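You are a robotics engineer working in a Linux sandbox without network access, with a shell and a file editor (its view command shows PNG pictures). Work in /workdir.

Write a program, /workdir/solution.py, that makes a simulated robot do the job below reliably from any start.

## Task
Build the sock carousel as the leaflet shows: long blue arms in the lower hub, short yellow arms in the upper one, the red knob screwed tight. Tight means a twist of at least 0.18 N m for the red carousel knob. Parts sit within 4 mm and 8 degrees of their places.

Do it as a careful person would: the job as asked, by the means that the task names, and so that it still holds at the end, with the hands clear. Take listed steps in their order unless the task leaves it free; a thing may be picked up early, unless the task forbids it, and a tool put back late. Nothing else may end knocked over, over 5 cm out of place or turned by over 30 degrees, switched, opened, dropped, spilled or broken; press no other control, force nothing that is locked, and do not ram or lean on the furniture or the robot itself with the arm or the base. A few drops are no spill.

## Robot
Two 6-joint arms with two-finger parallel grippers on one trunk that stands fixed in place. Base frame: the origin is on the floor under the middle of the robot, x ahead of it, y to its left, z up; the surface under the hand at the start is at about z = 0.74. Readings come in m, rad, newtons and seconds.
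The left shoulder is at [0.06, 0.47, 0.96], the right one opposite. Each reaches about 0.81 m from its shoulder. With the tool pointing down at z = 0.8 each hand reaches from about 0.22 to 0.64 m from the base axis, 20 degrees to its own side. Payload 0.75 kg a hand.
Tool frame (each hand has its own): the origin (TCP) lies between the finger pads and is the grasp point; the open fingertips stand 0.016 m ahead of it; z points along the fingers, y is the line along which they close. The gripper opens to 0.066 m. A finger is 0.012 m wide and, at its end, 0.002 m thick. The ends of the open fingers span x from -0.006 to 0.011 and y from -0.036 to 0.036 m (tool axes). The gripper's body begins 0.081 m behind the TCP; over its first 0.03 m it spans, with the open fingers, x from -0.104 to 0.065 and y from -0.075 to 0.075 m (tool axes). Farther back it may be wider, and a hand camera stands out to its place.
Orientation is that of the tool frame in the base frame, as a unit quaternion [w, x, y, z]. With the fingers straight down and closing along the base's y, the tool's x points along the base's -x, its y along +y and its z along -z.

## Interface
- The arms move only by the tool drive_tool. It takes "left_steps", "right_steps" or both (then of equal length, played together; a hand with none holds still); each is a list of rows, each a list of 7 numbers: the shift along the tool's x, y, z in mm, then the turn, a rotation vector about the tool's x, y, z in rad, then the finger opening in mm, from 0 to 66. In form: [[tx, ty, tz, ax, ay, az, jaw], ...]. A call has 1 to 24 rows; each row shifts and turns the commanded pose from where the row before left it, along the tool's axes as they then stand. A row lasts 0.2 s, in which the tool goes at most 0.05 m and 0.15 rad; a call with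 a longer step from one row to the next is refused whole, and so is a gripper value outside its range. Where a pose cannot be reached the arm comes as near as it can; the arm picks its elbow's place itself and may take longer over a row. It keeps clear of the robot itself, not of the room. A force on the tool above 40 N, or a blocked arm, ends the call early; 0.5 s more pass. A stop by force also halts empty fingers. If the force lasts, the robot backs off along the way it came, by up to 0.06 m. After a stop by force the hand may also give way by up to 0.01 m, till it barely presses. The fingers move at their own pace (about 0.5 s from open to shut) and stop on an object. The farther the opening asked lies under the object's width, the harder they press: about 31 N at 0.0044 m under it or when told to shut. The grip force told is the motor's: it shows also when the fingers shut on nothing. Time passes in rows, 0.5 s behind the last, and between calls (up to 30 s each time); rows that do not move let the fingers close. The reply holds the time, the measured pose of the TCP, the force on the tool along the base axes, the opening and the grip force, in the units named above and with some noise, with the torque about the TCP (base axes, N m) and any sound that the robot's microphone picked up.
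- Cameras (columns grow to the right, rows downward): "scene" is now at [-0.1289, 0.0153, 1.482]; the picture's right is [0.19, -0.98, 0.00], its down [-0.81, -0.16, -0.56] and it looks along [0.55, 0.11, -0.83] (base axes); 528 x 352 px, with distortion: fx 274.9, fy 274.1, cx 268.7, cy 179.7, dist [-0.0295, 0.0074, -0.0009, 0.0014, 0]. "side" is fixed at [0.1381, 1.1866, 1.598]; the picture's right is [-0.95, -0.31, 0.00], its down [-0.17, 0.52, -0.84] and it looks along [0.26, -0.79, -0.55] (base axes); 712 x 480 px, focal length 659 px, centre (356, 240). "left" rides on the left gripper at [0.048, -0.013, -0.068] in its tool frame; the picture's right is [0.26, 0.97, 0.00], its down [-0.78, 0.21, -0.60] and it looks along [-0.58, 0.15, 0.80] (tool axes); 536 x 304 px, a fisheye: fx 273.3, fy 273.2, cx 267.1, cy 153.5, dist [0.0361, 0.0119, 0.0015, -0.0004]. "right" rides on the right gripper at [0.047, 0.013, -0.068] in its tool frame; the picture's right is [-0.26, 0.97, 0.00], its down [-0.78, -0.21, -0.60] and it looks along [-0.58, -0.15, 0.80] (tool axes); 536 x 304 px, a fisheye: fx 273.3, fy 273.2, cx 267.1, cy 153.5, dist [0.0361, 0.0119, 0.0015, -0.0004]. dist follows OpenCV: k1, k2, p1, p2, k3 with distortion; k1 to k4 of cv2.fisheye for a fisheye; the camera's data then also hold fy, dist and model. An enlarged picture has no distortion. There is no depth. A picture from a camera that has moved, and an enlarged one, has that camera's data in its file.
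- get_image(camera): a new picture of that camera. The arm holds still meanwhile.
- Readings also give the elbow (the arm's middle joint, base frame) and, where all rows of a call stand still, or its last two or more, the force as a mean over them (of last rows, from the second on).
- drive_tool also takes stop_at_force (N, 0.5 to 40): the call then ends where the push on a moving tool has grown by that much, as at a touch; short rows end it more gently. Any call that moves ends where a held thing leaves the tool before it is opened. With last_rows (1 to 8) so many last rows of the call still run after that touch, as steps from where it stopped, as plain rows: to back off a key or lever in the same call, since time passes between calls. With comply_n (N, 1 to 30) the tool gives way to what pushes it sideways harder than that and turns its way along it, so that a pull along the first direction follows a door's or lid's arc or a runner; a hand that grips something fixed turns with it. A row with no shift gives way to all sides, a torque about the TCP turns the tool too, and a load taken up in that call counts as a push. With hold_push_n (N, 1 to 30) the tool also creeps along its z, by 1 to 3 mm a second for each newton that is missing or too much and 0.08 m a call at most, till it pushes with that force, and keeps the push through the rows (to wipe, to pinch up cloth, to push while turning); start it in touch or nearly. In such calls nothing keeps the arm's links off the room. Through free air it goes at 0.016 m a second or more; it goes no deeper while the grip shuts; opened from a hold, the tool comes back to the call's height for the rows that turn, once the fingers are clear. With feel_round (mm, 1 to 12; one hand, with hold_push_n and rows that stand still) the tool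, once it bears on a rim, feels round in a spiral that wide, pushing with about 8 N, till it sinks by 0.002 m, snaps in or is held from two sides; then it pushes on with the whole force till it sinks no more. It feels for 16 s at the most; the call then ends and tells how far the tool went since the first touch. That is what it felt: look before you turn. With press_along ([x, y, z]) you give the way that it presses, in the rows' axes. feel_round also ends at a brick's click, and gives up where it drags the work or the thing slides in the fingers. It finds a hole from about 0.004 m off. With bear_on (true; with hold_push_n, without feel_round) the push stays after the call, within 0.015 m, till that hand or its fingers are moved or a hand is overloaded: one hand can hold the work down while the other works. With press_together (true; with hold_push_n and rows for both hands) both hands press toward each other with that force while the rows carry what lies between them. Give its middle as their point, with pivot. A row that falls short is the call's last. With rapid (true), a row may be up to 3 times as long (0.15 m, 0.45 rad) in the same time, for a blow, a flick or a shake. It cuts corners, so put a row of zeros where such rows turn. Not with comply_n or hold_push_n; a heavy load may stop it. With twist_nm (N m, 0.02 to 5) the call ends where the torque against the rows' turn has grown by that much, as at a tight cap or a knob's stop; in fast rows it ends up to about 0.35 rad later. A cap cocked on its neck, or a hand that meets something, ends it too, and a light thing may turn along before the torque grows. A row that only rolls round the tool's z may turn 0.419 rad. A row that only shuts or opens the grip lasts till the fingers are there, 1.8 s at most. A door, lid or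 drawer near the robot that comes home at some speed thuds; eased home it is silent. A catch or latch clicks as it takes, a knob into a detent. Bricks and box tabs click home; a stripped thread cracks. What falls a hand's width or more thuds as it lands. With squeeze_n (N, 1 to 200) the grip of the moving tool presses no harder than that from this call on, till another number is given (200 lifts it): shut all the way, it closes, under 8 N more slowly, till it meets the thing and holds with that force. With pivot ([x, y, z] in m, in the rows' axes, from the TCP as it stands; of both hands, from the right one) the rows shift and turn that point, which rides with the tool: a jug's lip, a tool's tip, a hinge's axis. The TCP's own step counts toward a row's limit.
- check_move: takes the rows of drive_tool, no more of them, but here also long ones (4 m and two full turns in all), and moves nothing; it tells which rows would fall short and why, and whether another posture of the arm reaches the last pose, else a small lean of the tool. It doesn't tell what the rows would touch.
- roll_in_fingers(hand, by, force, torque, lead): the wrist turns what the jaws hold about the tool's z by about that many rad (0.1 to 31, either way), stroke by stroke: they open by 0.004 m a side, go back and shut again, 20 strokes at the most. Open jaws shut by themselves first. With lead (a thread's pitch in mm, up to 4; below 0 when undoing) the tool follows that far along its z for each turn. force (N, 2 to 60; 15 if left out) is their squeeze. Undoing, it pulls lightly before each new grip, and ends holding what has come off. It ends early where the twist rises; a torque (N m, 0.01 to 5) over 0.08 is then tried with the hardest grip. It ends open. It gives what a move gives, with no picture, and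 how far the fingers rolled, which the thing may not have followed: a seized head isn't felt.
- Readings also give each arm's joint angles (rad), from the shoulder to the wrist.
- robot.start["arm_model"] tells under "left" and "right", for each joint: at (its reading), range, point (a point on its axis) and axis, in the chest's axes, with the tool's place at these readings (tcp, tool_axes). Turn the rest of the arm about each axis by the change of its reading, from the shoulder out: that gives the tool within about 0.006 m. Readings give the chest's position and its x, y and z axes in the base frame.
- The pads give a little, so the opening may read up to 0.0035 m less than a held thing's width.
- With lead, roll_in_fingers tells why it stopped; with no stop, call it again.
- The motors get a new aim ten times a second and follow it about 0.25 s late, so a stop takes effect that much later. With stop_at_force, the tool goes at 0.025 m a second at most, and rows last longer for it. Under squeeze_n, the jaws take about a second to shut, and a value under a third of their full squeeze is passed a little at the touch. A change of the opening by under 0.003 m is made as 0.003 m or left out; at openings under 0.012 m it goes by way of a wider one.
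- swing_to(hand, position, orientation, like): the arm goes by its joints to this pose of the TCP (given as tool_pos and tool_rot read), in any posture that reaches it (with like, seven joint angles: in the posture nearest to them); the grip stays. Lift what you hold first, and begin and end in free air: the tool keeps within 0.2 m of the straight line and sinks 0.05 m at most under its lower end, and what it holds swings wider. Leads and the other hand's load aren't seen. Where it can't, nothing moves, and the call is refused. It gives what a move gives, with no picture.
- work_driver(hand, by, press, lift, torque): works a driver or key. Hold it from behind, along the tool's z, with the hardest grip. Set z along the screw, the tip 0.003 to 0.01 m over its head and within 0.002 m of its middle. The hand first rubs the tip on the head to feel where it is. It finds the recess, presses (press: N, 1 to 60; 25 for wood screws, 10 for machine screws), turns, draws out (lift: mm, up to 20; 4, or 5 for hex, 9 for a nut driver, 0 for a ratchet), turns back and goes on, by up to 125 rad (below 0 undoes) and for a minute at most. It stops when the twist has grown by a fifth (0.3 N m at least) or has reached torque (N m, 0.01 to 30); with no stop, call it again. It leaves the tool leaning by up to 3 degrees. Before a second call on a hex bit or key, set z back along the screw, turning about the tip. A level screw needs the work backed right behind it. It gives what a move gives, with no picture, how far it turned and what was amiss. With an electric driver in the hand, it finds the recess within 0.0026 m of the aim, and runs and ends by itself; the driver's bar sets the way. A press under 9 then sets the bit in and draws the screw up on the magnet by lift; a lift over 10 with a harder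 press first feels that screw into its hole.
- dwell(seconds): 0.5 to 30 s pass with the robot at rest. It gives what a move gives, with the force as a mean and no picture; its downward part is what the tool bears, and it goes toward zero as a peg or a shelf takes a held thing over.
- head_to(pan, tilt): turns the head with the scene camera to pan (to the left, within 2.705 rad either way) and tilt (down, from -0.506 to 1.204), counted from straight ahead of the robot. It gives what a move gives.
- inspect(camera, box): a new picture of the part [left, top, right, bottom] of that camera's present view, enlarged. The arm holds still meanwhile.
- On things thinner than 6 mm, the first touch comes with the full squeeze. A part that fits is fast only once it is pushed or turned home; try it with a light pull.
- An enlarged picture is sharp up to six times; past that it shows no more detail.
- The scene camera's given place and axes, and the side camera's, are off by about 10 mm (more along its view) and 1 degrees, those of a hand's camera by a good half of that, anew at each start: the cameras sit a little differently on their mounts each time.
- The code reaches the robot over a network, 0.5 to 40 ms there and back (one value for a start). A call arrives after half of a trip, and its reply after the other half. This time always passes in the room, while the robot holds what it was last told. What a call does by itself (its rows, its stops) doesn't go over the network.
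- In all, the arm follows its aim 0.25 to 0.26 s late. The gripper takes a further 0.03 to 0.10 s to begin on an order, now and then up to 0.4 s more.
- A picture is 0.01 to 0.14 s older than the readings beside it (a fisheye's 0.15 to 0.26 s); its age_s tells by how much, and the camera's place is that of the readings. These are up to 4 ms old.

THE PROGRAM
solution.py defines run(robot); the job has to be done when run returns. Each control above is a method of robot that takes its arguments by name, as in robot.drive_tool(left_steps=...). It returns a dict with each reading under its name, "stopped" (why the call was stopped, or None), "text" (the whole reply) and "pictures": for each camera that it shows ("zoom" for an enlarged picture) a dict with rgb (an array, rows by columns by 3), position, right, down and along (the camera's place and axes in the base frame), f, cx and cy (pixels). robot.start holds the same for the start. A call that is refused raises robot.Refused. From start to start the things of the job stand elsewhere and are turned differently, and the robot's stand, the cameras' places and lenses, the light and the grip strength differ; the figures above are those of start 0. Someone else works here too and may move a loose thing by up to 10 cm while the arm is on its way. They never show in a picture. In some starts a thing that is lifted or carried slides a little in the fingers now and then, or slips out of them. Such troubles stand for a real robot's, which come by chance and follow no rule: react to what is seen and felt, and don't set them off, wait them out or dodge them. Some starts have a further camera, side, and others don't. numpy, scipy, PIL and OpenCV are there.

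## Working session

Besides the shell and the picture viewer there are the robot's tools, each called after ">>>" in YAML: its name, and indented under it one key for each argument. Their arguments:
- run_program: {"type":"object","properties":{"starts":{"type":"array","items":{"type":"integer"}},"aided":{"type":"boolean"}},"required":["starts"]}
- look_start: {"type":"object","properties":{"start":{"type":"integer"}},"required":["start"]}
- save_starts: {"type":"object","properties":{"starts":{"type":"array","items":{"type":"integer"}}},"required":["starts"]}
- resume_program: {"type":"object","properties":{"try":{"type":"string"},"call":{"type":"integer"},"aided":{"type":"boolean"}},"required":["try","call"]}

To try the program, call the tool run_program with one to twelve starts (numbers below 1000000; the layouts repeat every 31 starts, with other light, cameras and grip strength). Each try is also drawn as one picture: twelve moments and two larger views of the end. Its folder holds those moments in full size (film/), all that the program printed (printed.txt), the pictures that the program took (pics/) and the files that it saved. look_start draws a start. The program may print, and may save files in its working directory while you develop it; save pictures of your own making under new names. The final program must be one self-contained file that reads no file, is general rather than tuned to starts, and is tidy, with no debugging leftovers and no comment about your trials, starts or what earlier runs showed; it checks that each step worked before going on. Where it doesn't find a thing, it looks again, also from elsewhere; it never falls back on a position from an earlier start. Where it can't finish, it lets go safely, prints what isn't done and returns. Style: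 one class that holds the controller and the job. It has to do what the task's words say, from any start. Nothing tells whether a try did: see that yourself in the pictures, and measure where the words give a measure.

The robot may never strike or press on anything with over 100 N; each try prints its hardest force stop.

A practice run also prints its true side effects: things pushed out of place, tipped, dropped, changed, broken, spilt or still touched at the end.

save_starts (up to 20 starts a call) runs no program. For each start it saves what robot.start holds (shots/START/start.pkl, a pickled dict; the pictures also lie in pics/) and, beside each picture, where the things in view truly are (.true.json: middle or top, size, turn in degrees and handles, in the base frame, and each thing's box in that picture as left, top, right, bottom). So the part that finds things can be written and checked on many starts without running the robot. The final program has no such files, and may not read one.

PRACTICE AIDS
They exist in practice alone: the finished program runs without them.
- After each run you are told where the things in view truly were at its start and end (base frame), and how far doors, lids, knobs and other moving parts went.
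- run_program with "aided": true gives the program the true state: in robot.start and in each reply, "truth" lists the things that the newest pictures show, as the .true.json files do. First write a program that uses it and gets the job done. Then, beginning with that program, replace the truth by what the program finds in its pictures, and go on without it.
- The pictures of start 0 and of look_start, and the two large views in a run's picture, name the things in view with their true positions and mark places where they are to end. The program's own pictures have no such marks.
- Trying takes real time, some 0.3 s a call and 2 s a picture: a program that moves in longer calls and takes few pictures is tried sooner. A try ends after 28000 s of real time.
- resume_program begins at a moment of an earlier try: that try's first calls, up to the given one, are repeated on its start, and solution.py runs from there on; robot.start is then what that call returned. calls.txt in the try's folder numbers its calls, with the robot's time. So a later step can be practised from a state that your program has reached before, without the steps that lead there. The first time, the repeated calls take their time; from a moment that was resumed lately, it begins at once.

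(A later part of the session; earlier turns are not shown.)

View /workdir/v/a.png

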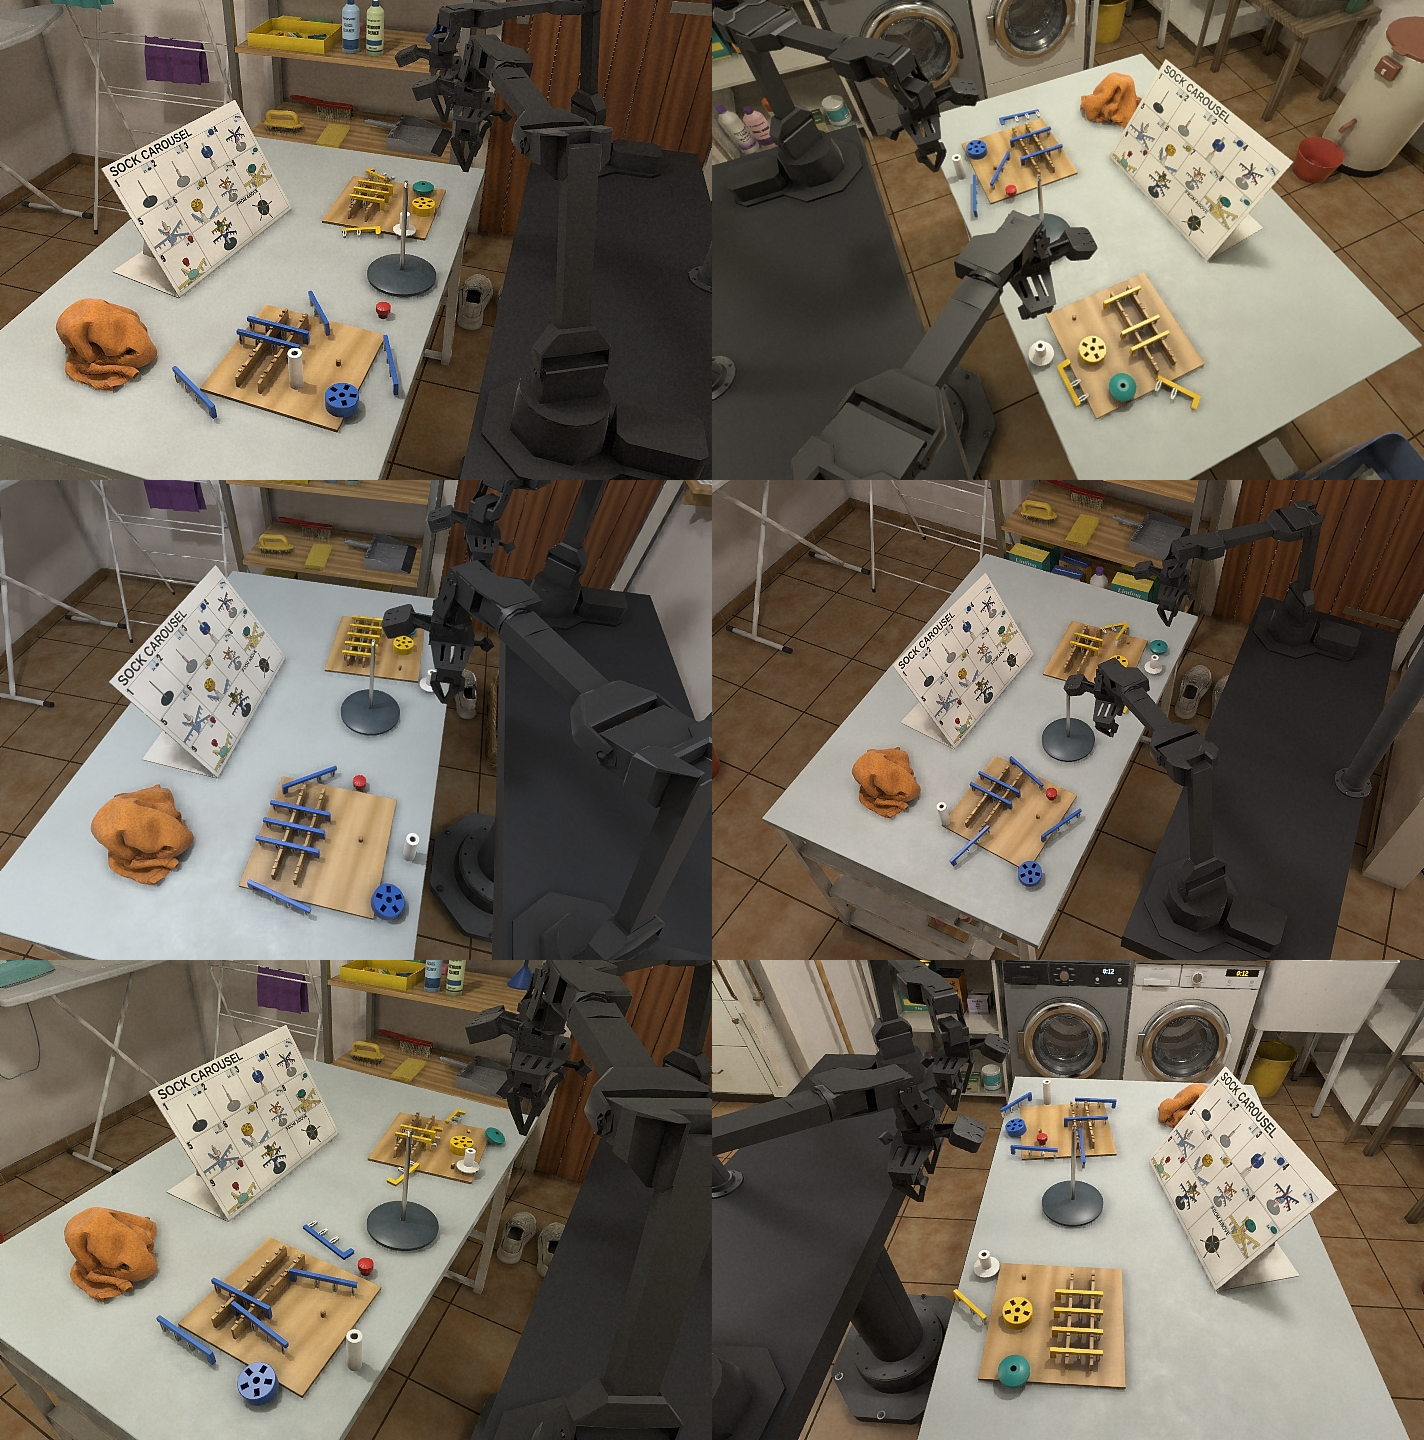

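```bash
cd /workdir; cat > solution.py <<'E'
import numpy as np, cv2, os, pickle, time
def run(robot):
    print(os.getcwd(), os.listdir('.'), [a for a in dir(robot) if not a.startswith('_')])
    try: print(os.listdir('/workdir'))
    except Exception as e: print(e)
    def z(cam, box, name):
        r = robot.inspect(camera=cam, box=box)
        print(r['text']); print({k:{a:b for a,b in v.items() if a!='rgb'} for k,v in r['pictures'].items()}, r['pictures']['zoom']['rgb'].shape)
        cv2.imwrite(name+'.png', r['pictures']['zoom']['rgb'][...,::-1])
    z('side',[95,95,300,300],'leaf')
    z('side',[160,280,410,440],'blue')
    z('side',[310,160,450,300],'yel')
    z('scene',[255,0,395,90],'leaf2')
    z('left',[100,190,300,304],'leaf3')
    z('right',[160,20,400,200],'yel2')
    t=time.time()
    r=robot.drive_tool(left_steps=[[0,0,0,0,0,0,66]])
    print(r['text'], r.keys(), r['pictures'].keys(), time.time()-t)
    r=robot.get_image(camera='left')
    print(r['text'], r.keys(), r['pictures'].keys(), time.time()-t)
    r=robot.check_move(left_steps=[[0,0,100,0,0,0,66]])
    print(r, time.time()-t)
    r=robot.head_to(pan=0,tilt=0.7)
    print(r['text'], r.keys(), r['pictures'].keys(), time.time()-t)
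E
```

```text
(no output)
```

>>> run_program:
  starts: [0]
  aided: true

```text
start 0: the program ran to its end; ended at 2 s after 10 calls; force stops 0; side effects: none; picture: runs/003_start0/film.png
truly, at the start (base frame, m): carousel foot middle [0.397, 0.048, 0.859], turned -35.0 degrees; blue hub middle [0.399, 0.443, 0.76], turned 121.0 degrees; long blue peg arm middle [0.647, 0.501, 0.756], turned -29.0 degrees; long blue peg arm middle [0.345, 0.332, 0.756], turned -66.0 degrees; long blue peg arm middle [0.57, 0.362, 0.768], turned -3.0 degrees; long blue peg arm middle [0.568, 0.322, 0.768], turned -3.0 degrees; long blue peg arm middle [0.515, 0.244, 0.763], turned -54.0 degrees; yellow hub middle [0.413, -0.231, 0.76], turned 77.0 degrees; short yellow peg arm middle [0.532, -0.087, 0.748], turned 16.0 degrees; short yellow peg arm middle [0.551, -0.195, 0.768], turned 0.0 degrees; short yellow peg arm middle [0.551, -0.235, 0.768], turned 0.0 degrees; short yellow peg arm middle [0.551, -0.275, 0.768], turned 0.0 degrees; short yellow peg arm middle [0.569, -0.386, 0.749], turned 149.0 degrees; white carousel post middle [0.49, 0.423, 0.785], turned 88.0 degrees; white flanged spool middle [0.432, -0.112, 0.776], turned -34.0 degrees; teal hub cover middle [0.435, -0.324, 0.761], turned -90.0 degrees
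truly, at the end (base frame, m): carousel foot middle [0.397, 0.048, 0.859], turned -35.0 degrees; blue hub middle [0.399, 0.443, 0.76], turned 121.0 degrees; long blue peg arm middle [0.647, 0.501, 0.756], turned -29.0 degrees; long blue peg arm middle [0.345, 0.332, 0.756], turned -66.0 degrees; long blue peg arm middle [0.57, 0.362, 0.768], turned -3.0 degrees; long blue peg arm middle [0.568, 0.322, 0.768], turned -3.0 degrees; long blue peg arm middle [0.515, 0.244, 0.763], turned -54.0 degrees; yellow hub middle [0.413, -0.231, 0.76], turned 77.0 degrees; short yellow peg arm middle [0.532, -0.087, 0.748], turned 16.0 degrees; short yellow peg arm middle [0.551, -0.195, 0.768], turned 0.0 degrees; short yellow peg arm middle [0.551, -0.235, 0.768], turned 0.0 degrees; short yellow peg arm middle [0.551, -0.275, 0.768], turned 0.0 degrees; short yellow peg arm middle [0.569, -0.386, 0.749], turned 149.0 degrees; white carousel post middle [0.49, 0.423, 0.785], turned 88.0 degrees; white flanged spool middle [0.432, -0.112, 0.776], turned -34.0 degrees; teal hub cover middle [0.435, -0.324, 0.761], turned -90.0 degrees
77.0, 'tilt': 0, 'foot_top_z': [0.748, 0.772]}, {'name': 'short yellow peg arm', 'centre': [0.532, -0.087, 0.748], 'size': [0.094, 0.008, 0.032], 'yaw': 16.0, 'tilt': 88, 'foot_top_z': [0.739, 0.758]}, {'name': 'short yellow peg arm', 'centre': [0.551, -0.195, 0.768], 'size': [0.094, 0.008, 0.032], 'yaw': 0.0, 'tilt': 0, 'foot_top_z': [0.752, 0.784]}, {'name': 'short yellow peg arm', 'centre': [0.551, -0.235, 0.768], 'size': [0.094, 0.008, 0.032], 'yaw': 0.0, 'tilt': 0, 'foot_top_z': [0.752, 0.784]}, {'name': 'short yellow peg arm', 'centre': [0.551, -0.275, 0.768], 'size': [0.094, 0.008, 0.032], 'yaw': 0.0, 'tilt': 0, 'foot_top_z': [0.752, 0.784]},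 {'name': 'short yellow peg arm', 'centre': [0.569, -0.386, 0.749], 'size': [0.094, 0.008, 0.032], 'yaw': 149.0, 'tilt': 83, 'foot_top_z': [0.739, 0.758]}, {'name': 'white carousel post', 'centre': [0.49, 0.423, 0.785], 'size': [0.024, 0.023, 0.075], 'yaw': 88.0, 'tilt': 0, 'foot_top_z': [0.748, 0.823]}, {'name': 'white flanged spool', 'centre': [0.432, -0.112, 0.776], 'size': [0.054, 0.051, 0.056], 'yaw': -34.0, 'tilt': 0, 'foot_top_z': [0.748, 0.804]}, {'name': 'teal hub cover', 'centre': [0.435, -0.324, 0.761], 'size': [0.056, 0.053, 0.026], 'yaw': -90.0, 'tilt': 0, 'foot_top_z': [0.748, 0.774]}], 'pictures': {}} 1.8562653064727783
time: 2.3
left_tool_pos: [0.2777, 0.0845, 1.0655]
left_tool_rot: [-0.003, 0.001, 1.0, 0.006]
left_contact_force: [1.1, 1.1, -1.7]
left_wrist_torque: [-0.16, -0.06, 0.04]
left_width: 0.066
left_grasp_force: 0.1
left_joint angles: [1.058, 0.307, 0.0, 1.138, -0.002, 1.709, 1.054]
left_elbow: [0.1321, 0.341, 1.2281]
right_tool_pos: [0.3697, -0.1959, 1.0355]
right_tool_rot: [-0.004, 0.0, 1.0, -0.004]
right_contact_force: [-0.8, 0.0, -0.6]
right_wrist_torque: [0.11, -0.02, 0.03]
right_width: 0.066
right_grasp_force: 0.1
right_joint angles: [0.724, 0.194, 0.0, 1.401, 0.0, 1.559, 0.724]
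right_elbow: [0.1471, -0.3929, 1.243]
chest position: [0.0001, 0.0001, 0.9599]
chest axes: [[1.0, 0.0, 0.0], [0.0, 1.0, 0.0], [0.0, 0.0, 1.0]]
head pan, tilt: [0.0, 0.702] dict_keys(['stopped', 'text', 'time', 'left_tool_pos', 'left_tool_rot', 'left_contact_force', 'left_wrist_torque', 'left_width', 'left_grasp_force', 'left_joint angles', 'left_elbow', 'right_tool_pos', 'right_tool_rot', 'right_contact_force', 'right_wrist_torque', 'right_width', 'right_grasp_force', 'right_joint angles', 'right_elbow', 'chest position', 'chest axes', 'head pan, tilt', 'truth', 'pictures']) dict_keys([]) 2.675386905670166
```

```bash
cd /workdir; ls -R runs | head -60; head -c 3000 runs/003_start0/printed.txt; cat runs/003_start0/calls.txt; grep -n "check\|fall\|dict_keys" runs/003_start0/printed.txt | cut -c1-700
```

```text
runs:
003_start0

runs/003_start0:
blue.png
calls.txt
film
film.png
leaf.png
leaf2.png
leaf3.png
pics
printed.txt
solution.py
yel.png
yel2.png

runs/003_start0/film:
00_0s.png
01_0s.png
02_0s.png
03_0s.png
04_0s.png
05_0s.png
06_2s.png
07_2s.png
08_2s.png
09_2s.png
10_2s.png
11_2s.png

runs/003_start0/pics:
000_left.json
000_left.png
000_right.json
000_right.png
000_scene.json
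000_scene.png
000_side.json
000_side.png
001_zoom.json
001_zoom.png
002_zoom.json
002_zoom.png
003_zoom.json
003_zoom.png
004_zoom.json
004_zoom.png
005_zoom.json
005_zoom.png
006_zoom.json
006_zoom.png
008_left.json
008_left.png
/workdir/runs/003_start0 ['.link', 'solution.py', 'printed.txt', 'pics'] ['Refused', 'start']
['shots', 'solution.py', 'v', 'pics', 'start0', 'runs']
2.34 times; it has an f, cx and cy of its own
{'zoom': {'position': array([0.1381, 1.1866, 1.598 ]), 'right': array([-0.9504, -0.3111,  0.    ]), 'down': array([-0.1708,  0.5219, -0.8357]), 'along': array([ 0.26  , -0.7943, -0.5492]), 'f': 1543.9, 'cx': 727.1, 'cy': 339.5, 'age_s': 0.119}} (480, 712, 3)
2.85 times; it has an f, cx and cy of its own
{'zoom': {'position': array([0.1381, 1.1866, 1.598 ]), 'right': array([-0.9504, -0.3111,  0.    ]), 'down': array([-0.1708,  0.5219, -0.8357]), 'along': array([ 0.26  , -0.7943, -0.5492]), 'f': 1878.0, 'cx': 558.2, 'cy': -101.8, 'age_s': 0.126}} (480, 712, 3)
3.43 times; it has an f, cx and cy of its own
{'zoom': {'position': array([0.1381, 1.1866, 1.598 ]), 'right': array([-0.9504, -0.3111,  0.    ]), 'down': array([-0.1708,  0.5219, -0.8357]), 'along': array([ 0.26  , -0.7943, -0.5492]), 'f': 2260.8, 'cx': 273.7, 'cy': 274.3, 'age_s': 0.109}} (480, 712, 3)
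3.72 times; it has an f, cx and cy of its own
{'zoom': {'position': array([-0.1289,  0.0153,  1.482 ]), 'right': array([ 0.1922, -0.9814,  0.    ]), 'down': array([-0.8124, -0.1591, -0.5609]), 'along': array([ 0.5505,  0.1078, -0.8279]), 'f': 1023.4, 'cx': 52.0, 'cy': 684.6, 'age_s': 0.104}} (354, 528, 3)
2.18 times; it has an f, cx and cy of its own
{'zoom': {'position': array([0.2306, 0.0699, 1.1336]), 'right': array([-0.2534,  0.9673,  0.0141]), 'down': array([0.7795, 0.1955, 0.5951]), 'along': array([ 0.5729,  0.1618, -0.8035]), 'f': 596.8, 'cx': 456.5, 'cy': 21.8, 'age_s': 0.222}} (536, 536, 3)
1.94 times; it has an f, cx and cy of its own
{'zoom': {'position': array([ 0.3227, -0.1832,  1.1037]), 'right': array([ 0.2562,  0.9665, -0.0096]), 'down': array([ 0.7811, -0.2013,  0.591 ]), 'along': array([ 0.5694, -0.1589, -0.8066]), 'f': 530.7, 'cx': 235.2, 'cy': 369.8, 'age_s': 0.218}} (536, 536, 3)
time: 1.0
left_tool_pos: [0.2777, 0.0845, 1.0654]
left_tool_rot: [-0.003, 0.001, 1.0, 0.006]
left_contact_force: [-1.5, 1.3, -0.6]
left_mean force: [-0.59, 1.51, -1.35]
left_wrist_torque: [-0.19, -0.05, 0.01]
left_width: 0.066
left_grasp_force: 0.1
left_joint angles: [1.058, 0.307, 0.0, 1.138, -0.002, 1.709, 1.054]
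left_elbow: [0.1321, 0.341, 1.2281]
right_tool_pos: [0.3697, -0.1959, 1.0355]
right_tool_rot: [-0.004, 0.0, 1.0, -0.004]
right_contact_force: [0.0, -0.5, -1.0]
right_mean force: [-0.5, -0.56, -0.26]
right_wrist_torque: [0.09, -0.05, 0.03]
right_width: 0.066
right_grasp_force: 0.1
right_joint angles: [0.724, 0.194, 0.0, 1.401, 0.0, 1.559, 0.724]
right_elbow: [0.1471, -0.3929, 1.243]
left joints allow a turn about the tool's z of: [4.014, -1.92]
chest position: [0.0001, 0.0001, 0.9599]
chest axes: [[1.0, 0.0, 0.0], [0.0, 1.0, 0.0], [0.0, 0.0, 1.0]]
head pan, tilt: [0.194, 0.976] dict_keys(['stopped', 'text', 'time', 'left_tool_pos', 'left_tool_rot', 'left_contact_force', 'left_mean force', 'left_1 0.1 s inspect
2 0.1 s inspect
3 0.1 s inspect
4 0.2 s inspect
5 0.2 s inspect
6 0.3 s inspect
7 1.0 s drive_tool
8 1.1 s get_image
9 1.1 s check_move
10 2.3 s head_to
37:head pan, tilt: [0.194, 0.976] dict_keys(['stopped', 'text', 'time', 'left_tool_pos', 'left_tool_rot', 'left_contact_force', 'left_mean force', 'left_wrist_torque', 'left_width', 'left_grasp_force', 'left_joint angles', 'left_elbow', 'right_tool_pos', 'right_tool_rot', 'right_contact_force', 'right_mean force', 'right_wrist_torque', 'right_width', 'right_grasp_force', 'right_joint angles', 'right_elbow', "left joints allow a turn about the tool's z of", 'chest position', 'chest axes', 'head pan, tilt', 'truth', 'pictures']) dict_keys([]) 0.592254638671875
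38:taken dict_keys(['stopped', 'text', 'taken', 'truth', 'pictures']) dict_keys(['left']) 1.7002933025360107
59:head pan, tilt: [0.0, 0.702] dict_keys(['stopped', 'text', 'time', 'left_tool_pos', 'left_tool_rot', 'left_contact_force', 'left_wrist_torque', 'left_width', 'left_grasp_force', 'left_joint angles', 'left_elbow', 'right_tool_pos', 'right_tool_rot', 'right_contact_force', 'right_wrist_torque', 'right_width', 'right_grasp_force', 'right_joint angles', 'right_elbow', 'chest position', 'chest axes', 'head pan, tilt', 'truth', 'pictures']) dict_keys([]) 2.675386905670166
```

```bash
cd /workdir; sed -n 39,41p runs/003_start0/printed.txt | cut -c1-600; python3 - <<'E'
import cv2, numpy as np
a=[cv2.imread(f'runs/003_start0/{n}.png') for n in ['leaf','blue','yel']]
b=cv2.imread('runs/003_start0/leaf2.png'); b=cv2.resize(b,(712,480))
cv2.imwrite('v/a.png',np.vstack([np.hstack(a[:2]),np.hstack([a[2],b])]))
E
```

```text
{'stopped': None, 'text': 'every row is in reach', 'every row is in reach': '', 'truth': [{'name': 'carousel foot', 'centre': [0.397, 0.048, 0.859], 'size': [0.15, 0.15, 0.238], 'yaw': -35.0, 'tilt': 0, 'foot_top_z': [0.74, 0.978]}, {'name': 'blue hub', 'centre': [0.399, 0.443, 0.76], 'size': [0.058, 0.057, 0.024], 'yaw': 121.0, 'tilt': 0, 'foot_top_z': [0.748, 0.772]}, {'name': 'long blue peg arm', 'centre': [0.647, 0.501, 0.756], 'size': [0.128, 0.008, 0.032], 'yaw': -29.0, 'tilt': 0, 'foot_top_z': [0.74, 0.772]}, {'name': 'long blue peg arm', 'centre': [0.345, 0.332, 0.756], 'size': [0.128,
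time: 2.3
left_tool_pos: [0.2777, 0.0845, 1.0655]
```

View /workdir/v/a.png

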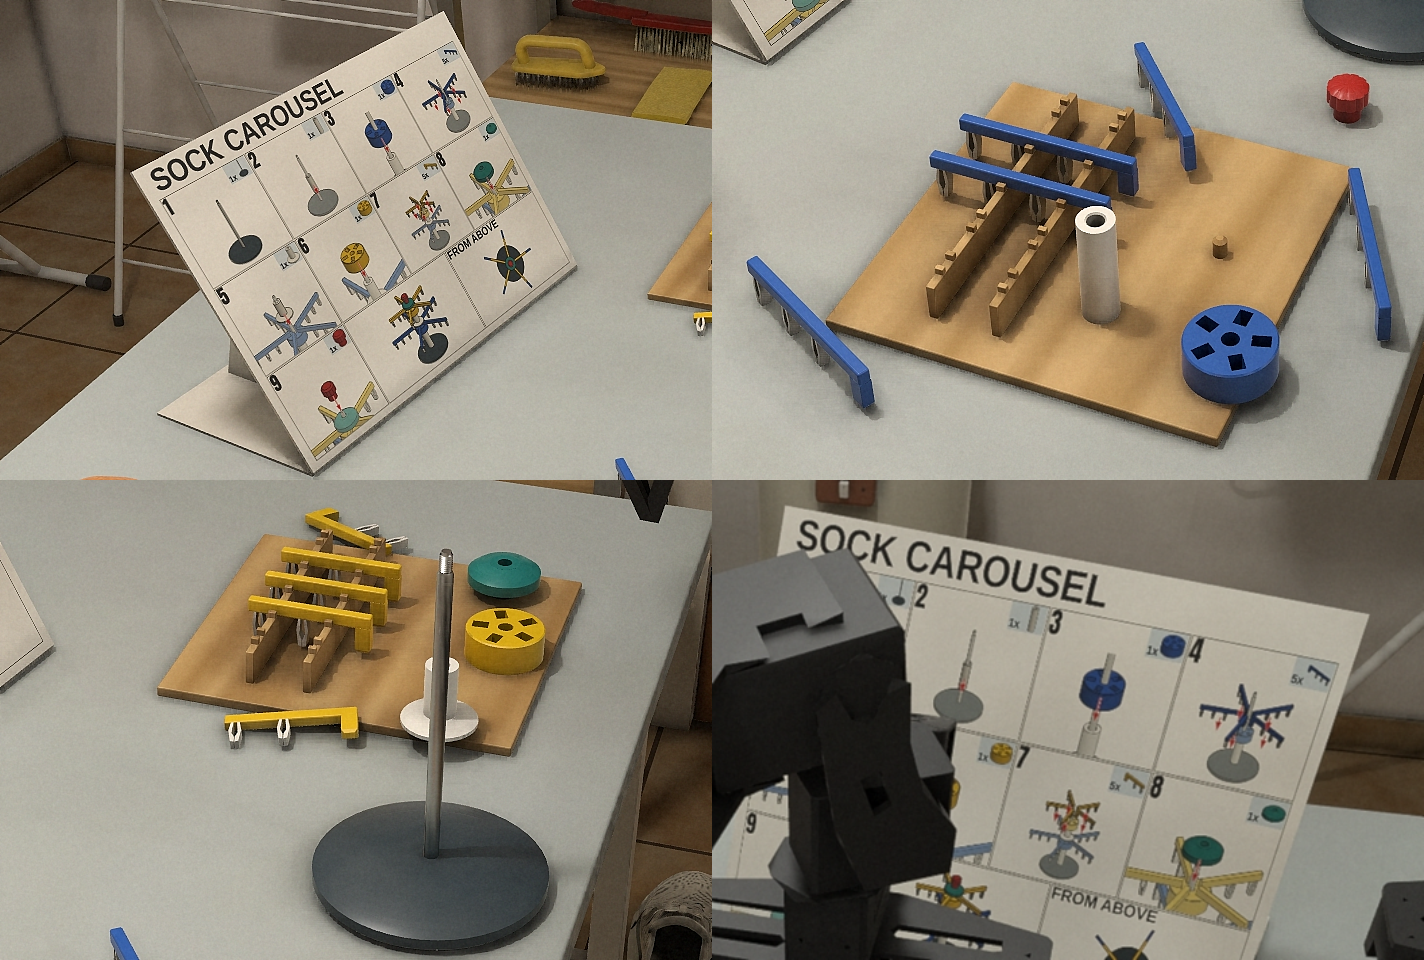

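```bash
cd /workdir; cat > tru.py <<'E'
import pickle, numpy as np, json, glob
def things(s):
    th={}
    for f in glob.glob(f'/workdir/shots/{s}/pics/*.true.json'):
        for t in json.load(open(f))['things']:
            th[(t['name'],tuple(t['centre']))]=t
    return [th[k] for k in sorted(th)]
def start(s): return pickle.load(open(f'/workdir/shots/{s}/start.pkl','rb'))
E
python3 - <<'E'
from tru import *
names=set()
for s in range(31):
    T=things(s); names|={t['name'] for t in T}
    f=[t for t in T if t['name']=='carousel foot'][0]['centre']
    dl=np.hypot(f[0]-.06,f[1]-.47); dr=np.hypot(f[0]-.06,f[1]+.47)
    g=lambda n:[t['tilt'] for t in T if n in t['name']]
    print(s,f[:2],'%.2f %.2f'%(dl,dr),'B',g('long'),'Y',g('short'),'bh',g('blue hub'),'yh',g('yellow hub'),'post',g('post'),'sp',g('spool'),'cov',g('cover'),g('knob'))
print(names)
for n in names:
    P=np.array([t['centre'] for s in range(31) for t in things(s) if t['name']==n])
    d=np.hypot(P[:,0]-.06,np.abs(P[:,1])-.47)
    print(n,P.min(0),P.max(0),d.min().round(3),d.max().round(3))
E
```

```text
0 [0.397, 0.048] 0.54 0.62 B [0, 7, 0, 0, 0] Y [88, 0, 0, 0, 83] bh [0] yh [0] post [0] sp [0] cov [0] []
1 [0.512, 0.087] 0.59 0.72 B [0, 0, 0, 0, 90] Y [108, 86, 0, 0, 0] bh [0] yh [0] post [0] sp [0] cov [0] []
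2 [0.487, -0.034] 0.66 0.61 B [3, 0, 0, 0, 7] Y [0, 0, 0, 0, 0] bh [10] yh [0] post [0] sp [0] cov [0] []
3 [0.528, 0.114] 0.59 0.75 B [3, 0, 7, 0, 0] Y [105, 13, 95, 0, 0] bh [12] yh [0] post [0] sp [0] cov [0] []
4 [0.473, 0.079] 0.57 0.69 B [0, 3, 90, 0, 0] Y [90, 90, 90, 0, 0] bh [10] yh [0] post [0] sp [0] cov [24] []
5 [0.575, 0.078] 0.65 0.75 B [0, 0, 7, 0, 5] Y [3, 0, 0, 0, 0] bh [12] yh [0] post [0] sp [0] cov [0] []
6 [0.482, 0.006] 0.63 0.64 B [0, 0, 0, 0, 78] Y [100, 0, 0, 0, 0] bh [13] yh [0] post [0] sp [0] cov [0] []
7 [0.538, 0.075] 0.62 0.72 B [0, 0, 0, 0, 90] Y [90, 3, 90, 0, 0] bh [0] yh [0] post [0] sp [0] cov [0] []
8 [0.569, 0.087] 0.64 0.75 B [0, 0, 0, 0, 7] Y [90, 90, 0, 0, 0] bh [0] yh [0] post [0] sp [0] cov [25] []
9 [0.511, 0.071] 0.60 0.70 B [0, 3, 2, 4, 0] Y [90, 0, 0, 0, 0] bh [0] yh [0] post [0] sp [0] cov [0] []
10 [0.539, -0.047] 0.70 0.64 B [90, 180, 0, 0, 0] Y [96, 0, 0, 0, 0] bh [0] yh [0] post [0] sp [0] cov [0] []
11 [0.509, -0.046] 0.68 0.62 B [0, 90, 0, 0, 3] Y [90, 0, 0, 0, 0] bh [0] yh [0] post [0] sp [0] cov [0] []
12 [0.533, 0.077] 0.61 0.72 B [90, 0, 0, 0, 90] Y [106, 5, 3, 0, 0] bh [12] yh [0] post [0] sp [0] cov [0] []
13 [0.525, 0.127] 0.58 0.76 B [0, 0, 0, 0, 0] Y [0, 0, 0, 0, 0] bh [0] yh [0] post [0] sp [0] cov [0] []
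14 [0.577, -0.016] 0.71 0.69 B [0, 0, 0, 0, 90] Y [90, 3, 0, 0, 0] bh [0] yh [0] post [0] sp [0] cov [0] []
15 [0.497, -0.042] 0.67 0.61 B [6, 90, 90, 0, 7] Y [3, 0, 0, 0, 0] bh [10] yh [0] post [0] sp [0] cov [0] []
16 [0.466, 0.02] 0.61 0.64 B [7, 0, 0, 0, 0] Y [108, 3, 0, 0, 0] bh [0] yh [0] post [0] sp [0] cov [0] []
17 [0.531, 0.019] 0.65 0.68 B [0, 3, 99, 0, 0] Y [90, 0, 0, 0, 0] bh [0] yh [0] post [0] sp [0] cov [0] []
18 [0.569, 0.043] 0.66 0.72 B [14, 0, 0, 0, 0] Y [3, 0, 0, 0, 0] bh [0] yh [0] post [90] sp [0] cov [0] []
19 [0.536, 0.03] 0.65 0.69 B [3, 0, 6, 0, 7] Y [89, 0, 0, 0, 3] bh [10] yh [0] post [0] sp [0] cov [0] []
20 [0.537, 0.056] 0.63 0.71 B [90, 7, 0, 0, 90] Y [3, 0, 0, 0, 0] bh [0] yh [0] post [0] sp [0] cov [0] []
21 [0.483, 0.033] 0.61 0.66 B [0, 89, 0, 0, 0] Y [3, 90, 0, 0, 0] bh [0] yh [0] post [0] sp [0] cov [0] []
22 [0.561, -0.075] 0.74 0.64 B [0, 0, 90, 0, 0] Y [90, 0, 0, 0, 3] bh [0] yh [0] post [0] sp [0] cov [0] []
23 [0.532, 0.022] 0.65 0.68 B [5, 0, 0, 0, 7] Y [3, 90, 0, 0, 0] bh [10] yh [0] post [0] sp [0] cov [0] []
24 [0.396, -0.051] 0.62 0.54 B [7, 0, 0, 0, 18] Y [90, 0, 0, 0, 0] bh [0] yh [0] post [0] sp [0] cov [0] []
25 [0.549, 0.065] 0.63 0.72 B [90, 0, 5, 0, 0] Y [90, 89, 0, 0, 110] bh [0] yh [16] post [0] sp [0] cov [0] []
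26 [0.509, 0.081] 0.59 0.71 B [0, 0, 0, 0, 0] Y [3, 0, 0, 0, 0] bh [0] yh [0] post [0] sp [0] cov [0] []
27 [0.564, 0.076] 0.64 0.74 B [0, 7, 0, 0, 90] Y [3, 0, 0, 0, 90] bh [11] yh [0] post [0] sp [0] cov [0] []
28 [0.58, 0.114] 0.63 0.78 B [0, 0, 0, 0, 0] Y [0, 0, 0, 0, 90] bh [0] yh [0] post [0] sp [0] cov [0] []
29 [0.553, 0.054] 0.65 0.72 B [0, 90, 10, 0, 0] Y [0, 0, 0, 0, 0] bh [10] yh [0] post [0] sp [0] cov [0] []
30 [0.53, 0.076] 0.61 0.72 B [3, 0, 0, 0, 7] Y [90, 5, 0, 0, 0] bh [0] yh [0] post [0] sp [0] cov [0] []
{'white carousel post', 'teal hub cover', 'long blue peg arm', 'yellow hub', 'carousel foot', 'short yellow peg arm', 'blue hub', 'white flanged spool'}
white carousel post [0.335 0.126 0.751] [0.74  0.524 0.785] 0.279 0.681
teal hub cover [ 0.409 -0.448  0.753] [ 0.506 -0.271  0.761] 0.376 0.465
long blue peg arm [0.345 0.108 0.744] [0.741 0.57  0.768] 0.317 0.681
yellow hub [ 0.413 -0.339  0.759] [ 0.513 -0.186  0.76 ] 0.4 0.521
carousel foot [ 0.396 -0.075  0.859] [0.58  0.127 0.859] 0.537 0.688
short yellow peg arm [ 0.376 -0.454  0.744] [ 0.65  -0.087  0.768] 0.376 0.695
blue hub [0.354 0.229 0.752] [0.634 0.526 0.76 ] 0.305 0.576
white flanged spool [ 0.352 -0.25   0.768] [ 0.513 -0.07   0.776] 0.407 0.56
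```

```bash
cd /workdir; cat > lib0.py <<'E'
import numpy as np, cv2, pickle, time
from scipy.spatial.transform import Rotation as Rot
np.set_printoptions(precision=4, suppress=True, linewidth=160)
def q2R(q): return Rot.from_quat([q[1],q[2],q[3],q[0]]).as_matrix()
def rv(R): return Rot.from_matrix(R).as_rotvec()
def ex(v): return Rot.from_rotvec(v).as_matrix()
DOWN=np.diag([-1.,1,-1])
def ori(yaw,tilt=0,roll=0):
    "yaw deg about z; tilt: fingers point outward along yaw"
    return ex([0,0,np.radians(yaw)])@ex([0,-np.radians(tilt),0])@DOWN@ex([0,0,np.radians(roll)])
class B:
    def __init__(s,robot):
        s.r=robot; s.last=robot.start; s.cmd={}; s.jaw={}; s.n=0; s.log=[]
        for h in('left','right'):
            s.cmd[h]=s.pose(h); s.jaw[h]=s.last[h+'_width']*1000
            s.jaw[h]=min(66,s.jaw[h])
    def pose(s,h): return np.array(s.last[h+'_tool_pos']),q2R(s.last[h+'_tool_rot'])
    def rows(s,h,p,R,step=0.04,turn=0.12,frm=None):
        p0,R0=frm or s.cmd[h]; w=rv(R0.T@R); n=max(1,int(np.ceil(max(np.linalg.norm(p-p0)/step,np.linalg.norm(w)/turn))))
        return [list(map(float,list((R0@ex(w*i/n)).T@(p-p0)/n*1000)+list(w/n)+[s.jaw[h]])) for i in range(n)]
    def go(s,h,p,R=None,step=0.04,turn=0.12,jaw=None,frm=None,**k):
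        if jaw is not None: s.jaw[h]=jaw
        if R is None: R=s.cmd[h][1]
        p=np.array(p,float); rows=s.rows(h,p,R,step,turn,frm)
        t=time.time()
        for i in range(0,len(rows),24):
            s.last=s.r.drive_tool(**{h+'_steps':rows[i:i+24]},**k)
        s.cmd[h]=(p,R); a,b=s.pose(h)
        print(h,'go',p,'err',((a-p)*1000).round(1),np.degrees(rv(b@R.T)).round(1),'F',s.last[h+'_contact_force'],'w',s.last[h+'_width'],s.last['stopped'],'t',s.last['time'],'real %.1f'%(time.time()-t))
    def pic(s,cam,name,box=None):
        t=time.time()
        r=s.r.inspect(camera=cam,box=box) if box else s.r.get_image(camera=cam)
        p=r['pictures']['zoom' if box else cam]
        cv2.imwrite(name+'.png',p['rgb'][...,::-1]); 
        pickle.dump(dict(pic=p,read={k:v for k,v in s.last.items() if k not in('pictures',)},truth=r.get('truth')),open(name+'.pkl','wb'))
        print('pic',name,p['rgb'].shape,p['f'],'real %.1f'%(time.time()-t))
        return p
    def zoom(s,cam,name,P,rad,base=None):
        c=base or s.r.get_image(camera=cam)['pictures'][cam]
        u,v=proj(c,np.array([P]))[0]; r=rad/np.linalg.norm(np.array(P)-c['position'])*c['f']
        h,w=c['rgb'].shape[:2]
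        return s.pic(cam,name,[int(max(0,u-r)),int(max(0,v-r)),int(min(w,u+r)),int(min(h,v+r))])
def proj(c,P):
    X=(P-c['position'])@np.array([c['right'],c['down'],c['along']]).T
    m=c.get('model')
    if m=='fisheye':
        r=np.hypot(X[:,0],X[:,1])+1e-12; t=np.arctan2(r,X[:,2]); k=c['dist']
        d=t*(1+k[0]*t**2+k[1]*t**4+k[2]*t**6+k[3]*t**8); x=X[:,0]*d/r; y=X[:,1]*d/r
    else:
        x=X[:,0]/X[:,2]; y=X[:,1]/X[:,2]
        if m=='radial':
            k1,k2,p1,p2,k3=c['dist']; r2=x*x+y*y; g=1+k1*r2+k2*r2**2+k3*r2**3
            x,y=x*g+2*p1*x*y+p2*(r2+2*x*x), y*g+p1*(r2+2*y*y)+2*p2*x*y
    return np.stack([c['f']*x+c['cx'],c.get('fy',c['f'])*y+c['cy']],1)
E
cat > solution.py <<'E'
import sys; sys.path.insert(0,'/workdir')
from lib0 import *
def run(robot):
    b=B(robot)
    # out of the way, leaflet by the scene camera
    b.go('left',[0.35,0.35,1.05],ori(-20))
    for i in range(3): b.go('left',b.cmd['left'][0])
    b.go('right',[0.35,-0.35,1.05],ori(20))
    b.pic('scene','sc')
    b.pic('scene','leafA',[260,0,390,90])
    b.go('left',[0.57,0.12,1.05],ori(-20,45))
    p=b.pic('left','l1')
    b.pic('left','l1z',[140,120,400,304])
    b.go('left',[0.40,0.40,1.0],ori(-10))
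    b.go('left',[0.399,0.443,0.83],ori(0))
    p=b.pic('left','l2')
    b.zoom('left','hubz',[0.399,0.443,0.76],0.045,p)
    b.go('left',[0.36,0.33,0.83],ori(20,10))
    p=b.pic('left','l3')
    b.go('left',[0.31,0.32,0.82],ori(20,35))
    p=b.pic('left','l4')
    b.go('left',[0.31,0.32,0.82],ori(20,35),jaw=8)
    b.go('left',[0.31,0.32,0.82],ori(20,35),jaw=8)
    p=b.pic('left','l5')
    b.zoom('side','grip1',[0.28,0.31,0.88],0.13)
    b.go('left',[0.35,0.33,0.95],ori(90,0),jaw=66)
    b.zoom('side','grip2',[0.35,0.33,1.02],0.15)
    b.go('left',[0.35,0.33,0.95],ori(-20,0),jaw=66)
    b.zoom('side','grip3',[0.35,0.33,1.02],0.15)
    b.go('right',[0.52,-0.09,0.9],ori(40,15))
    b.go('right',[0.52,-0.09,0.81],ori(40,15))
    p=b.pic('right','r1')
    b.zoom('right','armz',[0.532,-0.087,0.748],0.065,p)
    b.go('right',[0.52,-0.09,0.9],ori(40,15))
    for i in range(6): b.go('right',[0.52+0.001*(i+1),-0.09,0.9])
    for i in range(6): b.go('right',[0.526,-0.09+0.001*(i+1),0.9])
    for i in range(6): b.go('right',[0.526,-0.084,0.9+0.001*(i+1)])
    for i in range(6): b.go('right',[0.526,-0.084,0.906-0.001*(i+1)])
E
```

```text
(no output)
```

>>> run_program:
  starts: [0]

```text
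start 0: the program ran to its end; ended at 46 s after 58 calls; force stops 0; side effects: none; picture: runs/004_start0/film.png
truly, at the start (base frame, m): carousel foot middle [0.397, 0.048, 0.859], turned -35.0 degrees; blue hub middle [0.399, 0.443, 0.76], turned 121.0 degrees; long blue peg arm middle [0.647, 0.501, 0.756], turned -29.0 degrees; long blue peg arm middle [0.345, 0.332, 0.756], turned -66.0 degrees; long blue peg arm middle [0.57, 0.362, 0.768], turned -3.0 degrees; long blue peg arm middle [0.568, 0.322, 0.768], turned -3.0 degrees; long blue peg arm middle [0.515, 0.244, 0.763], turned -54.0 degrees; yellow hub middle [0.413, -0.231, 0.76], turned 77.0 degrees; short yellow peg arm middle [0.532, -0.087, 0.748], turned 16.0 degrees; short yellow peg arm middle [0.551, -0.195, 0.768], turned 0.0 degrees; short yellow peg arm middle [0.551, -0.235, 0.768], turned 0.0 degrees; short yellow peg arm middle [0.551, -0.275, 0.768], turned 0.0 degrees; short yellow peg arm middle [0.569, -0.386, 0.749], turned 149.0 degrees; white carousel post middle [0.49, 0.423, 0.785], turned 88.0 degrees; white flanged spool middle [0.432, -0.112, 0.776], turned -34.0 degrees; teal hub cover middle [0.435, -0.324, 0.761], turned -90.0 degrees
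truly, at the end (base frame, m): carousel foot middle [0.397, 0.048, 0.859], turned -35.0 degrees; blue hub middle [0.399, 0.443, 0.76], turned 121.0 degrees; long blue peg arm middle [0.647, 0.501, 0.756], turned -29.0 degrees; long blue peg arm middle [0.345, 0.332, 0.756], turned -66.0 degrees; long blue peg arm middle [0.57, 0.362, 0.768], turned -3.0 degrees; long blue peg arm middle [0.568, 0.322, 0.768], turned -3.0 degrees; long blue peg arm middle [0.515, 0.244, 0.763], turned -54.0 degrees; yellow hub middle [0.413, -0.231, 0.76], turned 77.0 degrees; short yellow peg arm middle [0.532, -0.087, 0.748], turned 16.0 degrees; short yellow peg arm middle [0.551, -0.195, 0.768], turned 0.0 degrees; short yellow peg arm middle [0.551, -0.235, 0.768], turned 0.0 degrees; short yellow peg arm middle [0.551, -0.275, 0.768], turned 0.0 degrees; short yellow peg arm middle [0.569, -0.386, 0.749], turned 149.0 degrees; white carousel post middle [0.49, 0.423, 0.785], turned 88.0 degrees; white flanged spool middle [0.432, -0.112, 0.776], turned -34.0 degrees; teal hub cover middle [0.435, -0.324, 0.761], turned -90.0 degrees
.9  ] err [ -3.3  -1.  -12.6] [-0.9  1.2 -0. ] F [-6.4, -3.9, -3.9] w 0.066 None t 31.4 real 0.6
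right go [ 0.525 -0.09   0.9  ] err [ -3.3  -0.5 -10.9] [-0.7  1.1 -0. ] F [-7.0, -4.8, -3.3] w 0.066 None t 32.1 real 1.1
right go [ 0.526 -0.09   0.9  ] err [-3.3 -0.6 -9.8] [-0.7  0.9  0.1] F [-7.7, -5.3, -2.4] w 0.066 None t 32.8 real 0.6
right go [ 0.526 -0.089  0.9  ] err [-2.6 -1.5 -7.3] [-0.5  0.8  0.1] F [-8.4, -6.8, -2.8] w 0.066 None t 33.6 real 0.6
right go [ 0.526 -0.088  0.9  ] err [-1.6 -1.5 -4.3] [-0.4  0.5 -0. ] F [-9.8, -7.0, -2.3] w 0.066 None t 34.3 real 0.6
right go [ 0.526 -0.087  0.9  ] err [-0.7 -1.6 -1.7] [-0.2  0.4 -0. ] F [-11.7, -8.8, -3.1] w 0.066 None t 35.0 real 0.6
right go [ 0.526 -0.086  0.9  ] err [-0.6 -2.5 -1.3] [-0.2  0.4 -0. ] F [-10.1, -8.5, -2.7] w 0.066 None t 35.8 real 0.6
right go [ 0.526 -0.085  0.9  ] err [-0.8 -2.9 -1. ] [-0.2  0.3 -0. ] F [-5.5, -5.1, -0.1] w 0.066 None t 36.5 real 0.6
right go [ 0.526 -0.084  0.9  ] err [-0.5 -2.5  1.1] [0.1 0.2 0. ] F [-12.6, -10.6, -1.8] w 0.066 None t 37.2 real 1.1
right go [ 0.526 -0.084  0.901] err [-0.3 -2.1  1. ] [0.1 0.2 0. ] F [-12.4, -10.4, -2.4] w 0.066 None t 38.0 real 0.6
right go [ 0.526 -0.084  0.902] err [ 0.2 -1.5  1.1] [ 0.1  0.2 -0.1] F [-12.4, -10.5, -1.6] w 0.066 None t 38.7 real 0.6
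right go [ 0.526 -0.084  0.903] err [ 0.  -1.6  0.2] [ 0.1  0.2 -0.1] F [-10.2, -9.2, -1.2] w 0.066 None t 39.5 real 0.6
right go [ 0.526 -0.084  0.904] err [-0.2 -1.7 -0.8] [ 0.1  0.2 -0.1] F [-10.9, -8.7, -2.3] w 0.066 None t 40.2 real 0.5
right go [ 0.526 -0.084  0.905] err [-0.2 -1.6 -1.7] [ 0.1  0.2 -0.1] F [-5.7, -5.4, -0.7] w 0.066 None t 40.9 real 0.6
right go [ 0.526 -0.084  0.906] err [-0.4 -1.5 -2.7] [-0.1  0.3 -0. ] F [-9.5, -8.4, -2.5] w 0.066 None t 41.7 real 0.6
right go [ 0.526 -0.084  0.905] err [-0.3 -1.4 -0.1] [ 0.1  0.2 -0.1] F [-12.1, -9.7, -2.3] w 0.066 None t 42.4 real 1.1
right go [ 0.526 -0.084  0.904] err [-0.2 -1.2  1.1] [ 0.1  0.2 -0.1] F [-11.9, -9.8, -1.1] w 0.066 None t 43.1 real 0.6
right go [ 0.526 -0.084  0.903] err [-0.1 -1.1  2.2] [ 0.1  0.2 -0.1] F [-2.8, -2.7, 0.6] w 0.066 None t 43.9 real 0.6
right go [ 0.526 -0.084  0.902] err [ 0.3 -0.7  2.7] [ 0.1  0.2 -0.1] F [-1.9, -1.9, 1.1] w 0.066 None t 44.6 real 0.6
right go [ 0.526 -0.084  0.901] err [ 0.4 -0.6  3.7] [ 0.1  0.1 -0. ] F [-3.5, -2.9, 1.0] w 0.066 None t 45.3 real 0.6
right go [ 0.526 -0.084  0.9  ] err [ 0.7 -0.3  3.7] [ 0.2  0.  -0.1] F [1.7, 1.7, 2.5] w 0.066 None t 46.1 real 0.6
```

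```bash
cd /workdir; head -42 runs/004_start0/printed.txt; cat > mont.py <<'E'
import cv2, numpy as np, sys, glob
def mont(files,out='/workdir/v/a.png',cols=3,w=536,label=True):
    ims=[]
    for f in files:
        im=cv2.imread(f) if isinstance(f,str) else f
        im=cv2.resize(im,(w,int(im.shape[0]*w/im.shape[1])),interpolation=cv2.INTER_AREA if im.shape[1]>w else cv2.INTER_CUBIC)
        if isinstance(f,str) and label: cv2.putText(im,f.split('/')[-1][:-4],(3,14),0,0.5,(0,255,255),1)
        ims.append(im)
    rows=[]
    for i in range(0,len(ims),cols):
        r=ims[i:i+cols]; h=max(a.shape[0] for a in r)
        r=[np.pad(a,((0,h-a.shape[0]),(0,0),(0,0))) for a in r]+[np.zeros((h,w,3),np.uint8)]*(cols-len(r))
        rows.append(np.hstack(r))
    cv2.imwrite(out,np.vstack(rows))
if __name__=='__main__':
    mont(sys.argv[3:],cols=int(sys.argv[1]),w=int(sys.argv[2]))
E
cd runs/004_start0; python3 ../../mont.py 3 536 l1z.png hubz.png armz.png l2.png l3.png l4.png l5.png r1.png leafA.png grip1.png grip2.png grip3.png
```

```text
left go [0.35 0.35 1.05] err [-2.  -1.8 -4.3] [-0.2  1.   0.3] F [7.6, -2.7, 3.5] w 0.066 None t 1.9 real 1.5
left go [0.35 0.35 1.05] err [-1.3 -0.7 -4.9] [-0.2  1.   0.4] F [7.7, -3.6, 3.7] w 0.066 None t 2.7 real 0.6
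left go [0.35 0.35 1.05] err [-1.4 -0.7 -4.9] [-0.2  1.   0.4] F [5.9, -3.3, 2.4] w 0.066 None t 3.4 real 0.6
left go [0.35 0.35 1.05] err [-1.5 -0.6 -4.9] [-0.2  1.   0.4] F [5.7, -2.5, 2.2] w 0.066 None t 4.2 real 0.6
right go [ 0.35 -0.35  1.05] err [ 2.3  3.4 -4. ] [-0.   0.7 -0.1] F [7.1, 2.4, 3.7] w 0.066 None t 5.5 real 1.0
pic sc (352, 528, 3) 274.9 real 1.2
pic leafA (354, 528, 3) 1054.1 real 0.5
left go [0.57 0.12 1.05] err [-2.3  3.2  1.7] [0.1 0.7 0.2] F [-7.1, 7.2, -1.4] w 0.066 None t 7.8 real 1.6
pic l1 (304, 536, 3) 273.3 real 1.4
pic l1z (536, 536, 3) 474.7 real 1.0
left go [0.4 0.4 1. ] err [ 1.2 -2.4 -6.8] [-0.6  0.7 -0.2] F [8.1, -2.4, 0.2] w 0.066 None t 10.2 real 1.6
left go [0.399 0.443 0.83 ] err [ 1.4 -4.8  5. ] [-0.9 -0.5 -0.2] F [1.7, -0.1, 3.3] w 0.066 None t 11.8 real 1.1
pic l2 (304, 536, 3) 273.3 real 1.6
pic hubz (536, 536, 3) 783.5 real 1.3
left go [0.36 0.33 0.83] err [-3.3  1.5 -5.2] [-0.2  1.3  0.5] F [4.9, -3.6, -3.0] w 0.066 None t 13.2 real 1.1
pic l3 (304, 536, 3) 273.3 real 1.3
left go [0.31 0.32 0.82] err [ 1.7 -3.4  5. ] [-1.4 -0.3  0.7] F [0.3, -0.9, 3.3] w 0.066 None t 14.6 real 1.1
pic l4 (304, 536, 3) 273.3 real 1.4
left go [0.31 0.32 0.82] err [ 1.1 -3.4  5. ] [-1.1 -0.6  0.2] F [0.6, -1.7, 2.2] w 0.008 None t 15.7 real 0.9
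left go [0.31 0.32 0.82] err [ 1.  -3.2  4.9] [-1.1 -0.6  0.2] F [0.3, -0.7, 2.5] w 0.008 None t 16.5 real 0.5
pic l5 (304, 536, 3) 273.3 real 1.2
pic grip1 (480, 712, 3) 2110.1 real 0.6
left go [0.35 0.33 0.95] err [-2.9  0.5 -7.3] [-0.2  1.3 -0.5] F [0.0, -1.3, -5.2] w 0.066 None t 19.7 real 2.2
pic grip2 (480, 712, 3) 1692.6 real 0.6
left go [0.35 0.33 0.95] err [-1.9  0.  -4.5] [-0.3  1.1  0.8] F [1.4, -0.2, -2.9] w 0.066 None t 23.5 real 2.7
pic grip3 (480, 712, 3) 1692.6 real 0.7
right go [ 0.52 -0.09  0.9 ] err [-1.5 -4.2  2.3] [-0.1  0.2 -0.4] F [-10.7, -8.0, -2.5] w 0.066 None t 26.0 real 1.7
right go [ 0.52 -0.09  0.81] err [ 2.5 -0.7  8. ] [ 0.3 -0.3 -0.2] F [2.8, 2.4, 2.5] w 0.066 None t 27.1 real 1.4
pic r1 (304, 536, 3) 273.3 real 1.2
pic armz (536, 536, 3) 500.5 real 0.8
right go [ 0.52 -0.09  0.9 ] err [ -2.3  -3.6 -22.3] [-1.4  1.9 -0.2] F [-1.4, -1.5, -4.5] w 0.066 None t 28.3 real 0.9
right go [ 0.521 -0.09   0.9  ] err [ -2.5  -3.1 -20.1] [-1.2  1.9 -0.2] F [-2.9, -2.4, -4.2] w 0.066 None t 29.1 real 0.6
right go [ 0.522 -0.09   0.9  ] err [ -2.8  -2.6 -17.3] [-1.3  1.6 -0.1] F [-4.4, -3.0, -4.1] w 0.066 None t 29.9 real 0.6
right go [ 0.523 -0.09   0.9  ] err [ -3.6  -2.5 -16.8] [-1.1  1.5 -0.1] F [-3.6, -2.9, -3.3] w 0.066 None t 30.6 real 0.6
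right go [ 0.524 -0.09   0.9  ] err [ -3.3  -1.  -12.6] [-0.9  1.2 -0. ] F [-6.4, -3.9, -3.9] w 0.066 None t 31.4 real 0.6
right go [ 0.525 -0.09   0.9  ] err [ -3.3  -0.5 -10.9] [-0.7  1.1 -0. ] F [-7.0, -4.8, -3.3] w 0.066 None t 32.1 real 1.1
right go [ 0.526 -0.09   0.9  ] err [-3.3 -0.6 -9.8] [-0.7  0.9  0.1] F [-7.7, -5.3, -2.4] w 0.066 None t 32.8 real 0.6
right go [ 0.526 -0.089  0.9  ] err [-2.6 -1.5 -7.3] [-0.5  0.8  0.1] F [-8.4, -6.8, -2.8] w 0.066 None t 33.6 real 0.6
right go [ 0.526 -0.088  0.9  ] err [-1.6 -1.5 -4.3] [-0.4  0.5 -0. ] F [-9.8, -7.0, -2.3] w 0.066 None t 34.3 real 0.6
right go [ 0.526 -0.087  0.9  ] err [-0.7 -1.6 -1.7] [-0.2  0.4 -0. ] F [-11.7, -8.8, -3.1] w 0.066 None t 35.0 real 0.6
right go [ 0.526 -0.086  0.9  ] err [-0.6 -2.5 -1.3] [-0.2  0.4 -0. ] F [-10.1, -8.5, -2.7] w 0.066 None t 35.8 real 0.6
right go [ 0.526 -0.085  0.9  ] err [-0.8 -2.9 -1. ] [-0.2  0.3 -0. ] F [-5.5, -5.1, -0.1] w 0.066 None t 36.5 real 0.6
```

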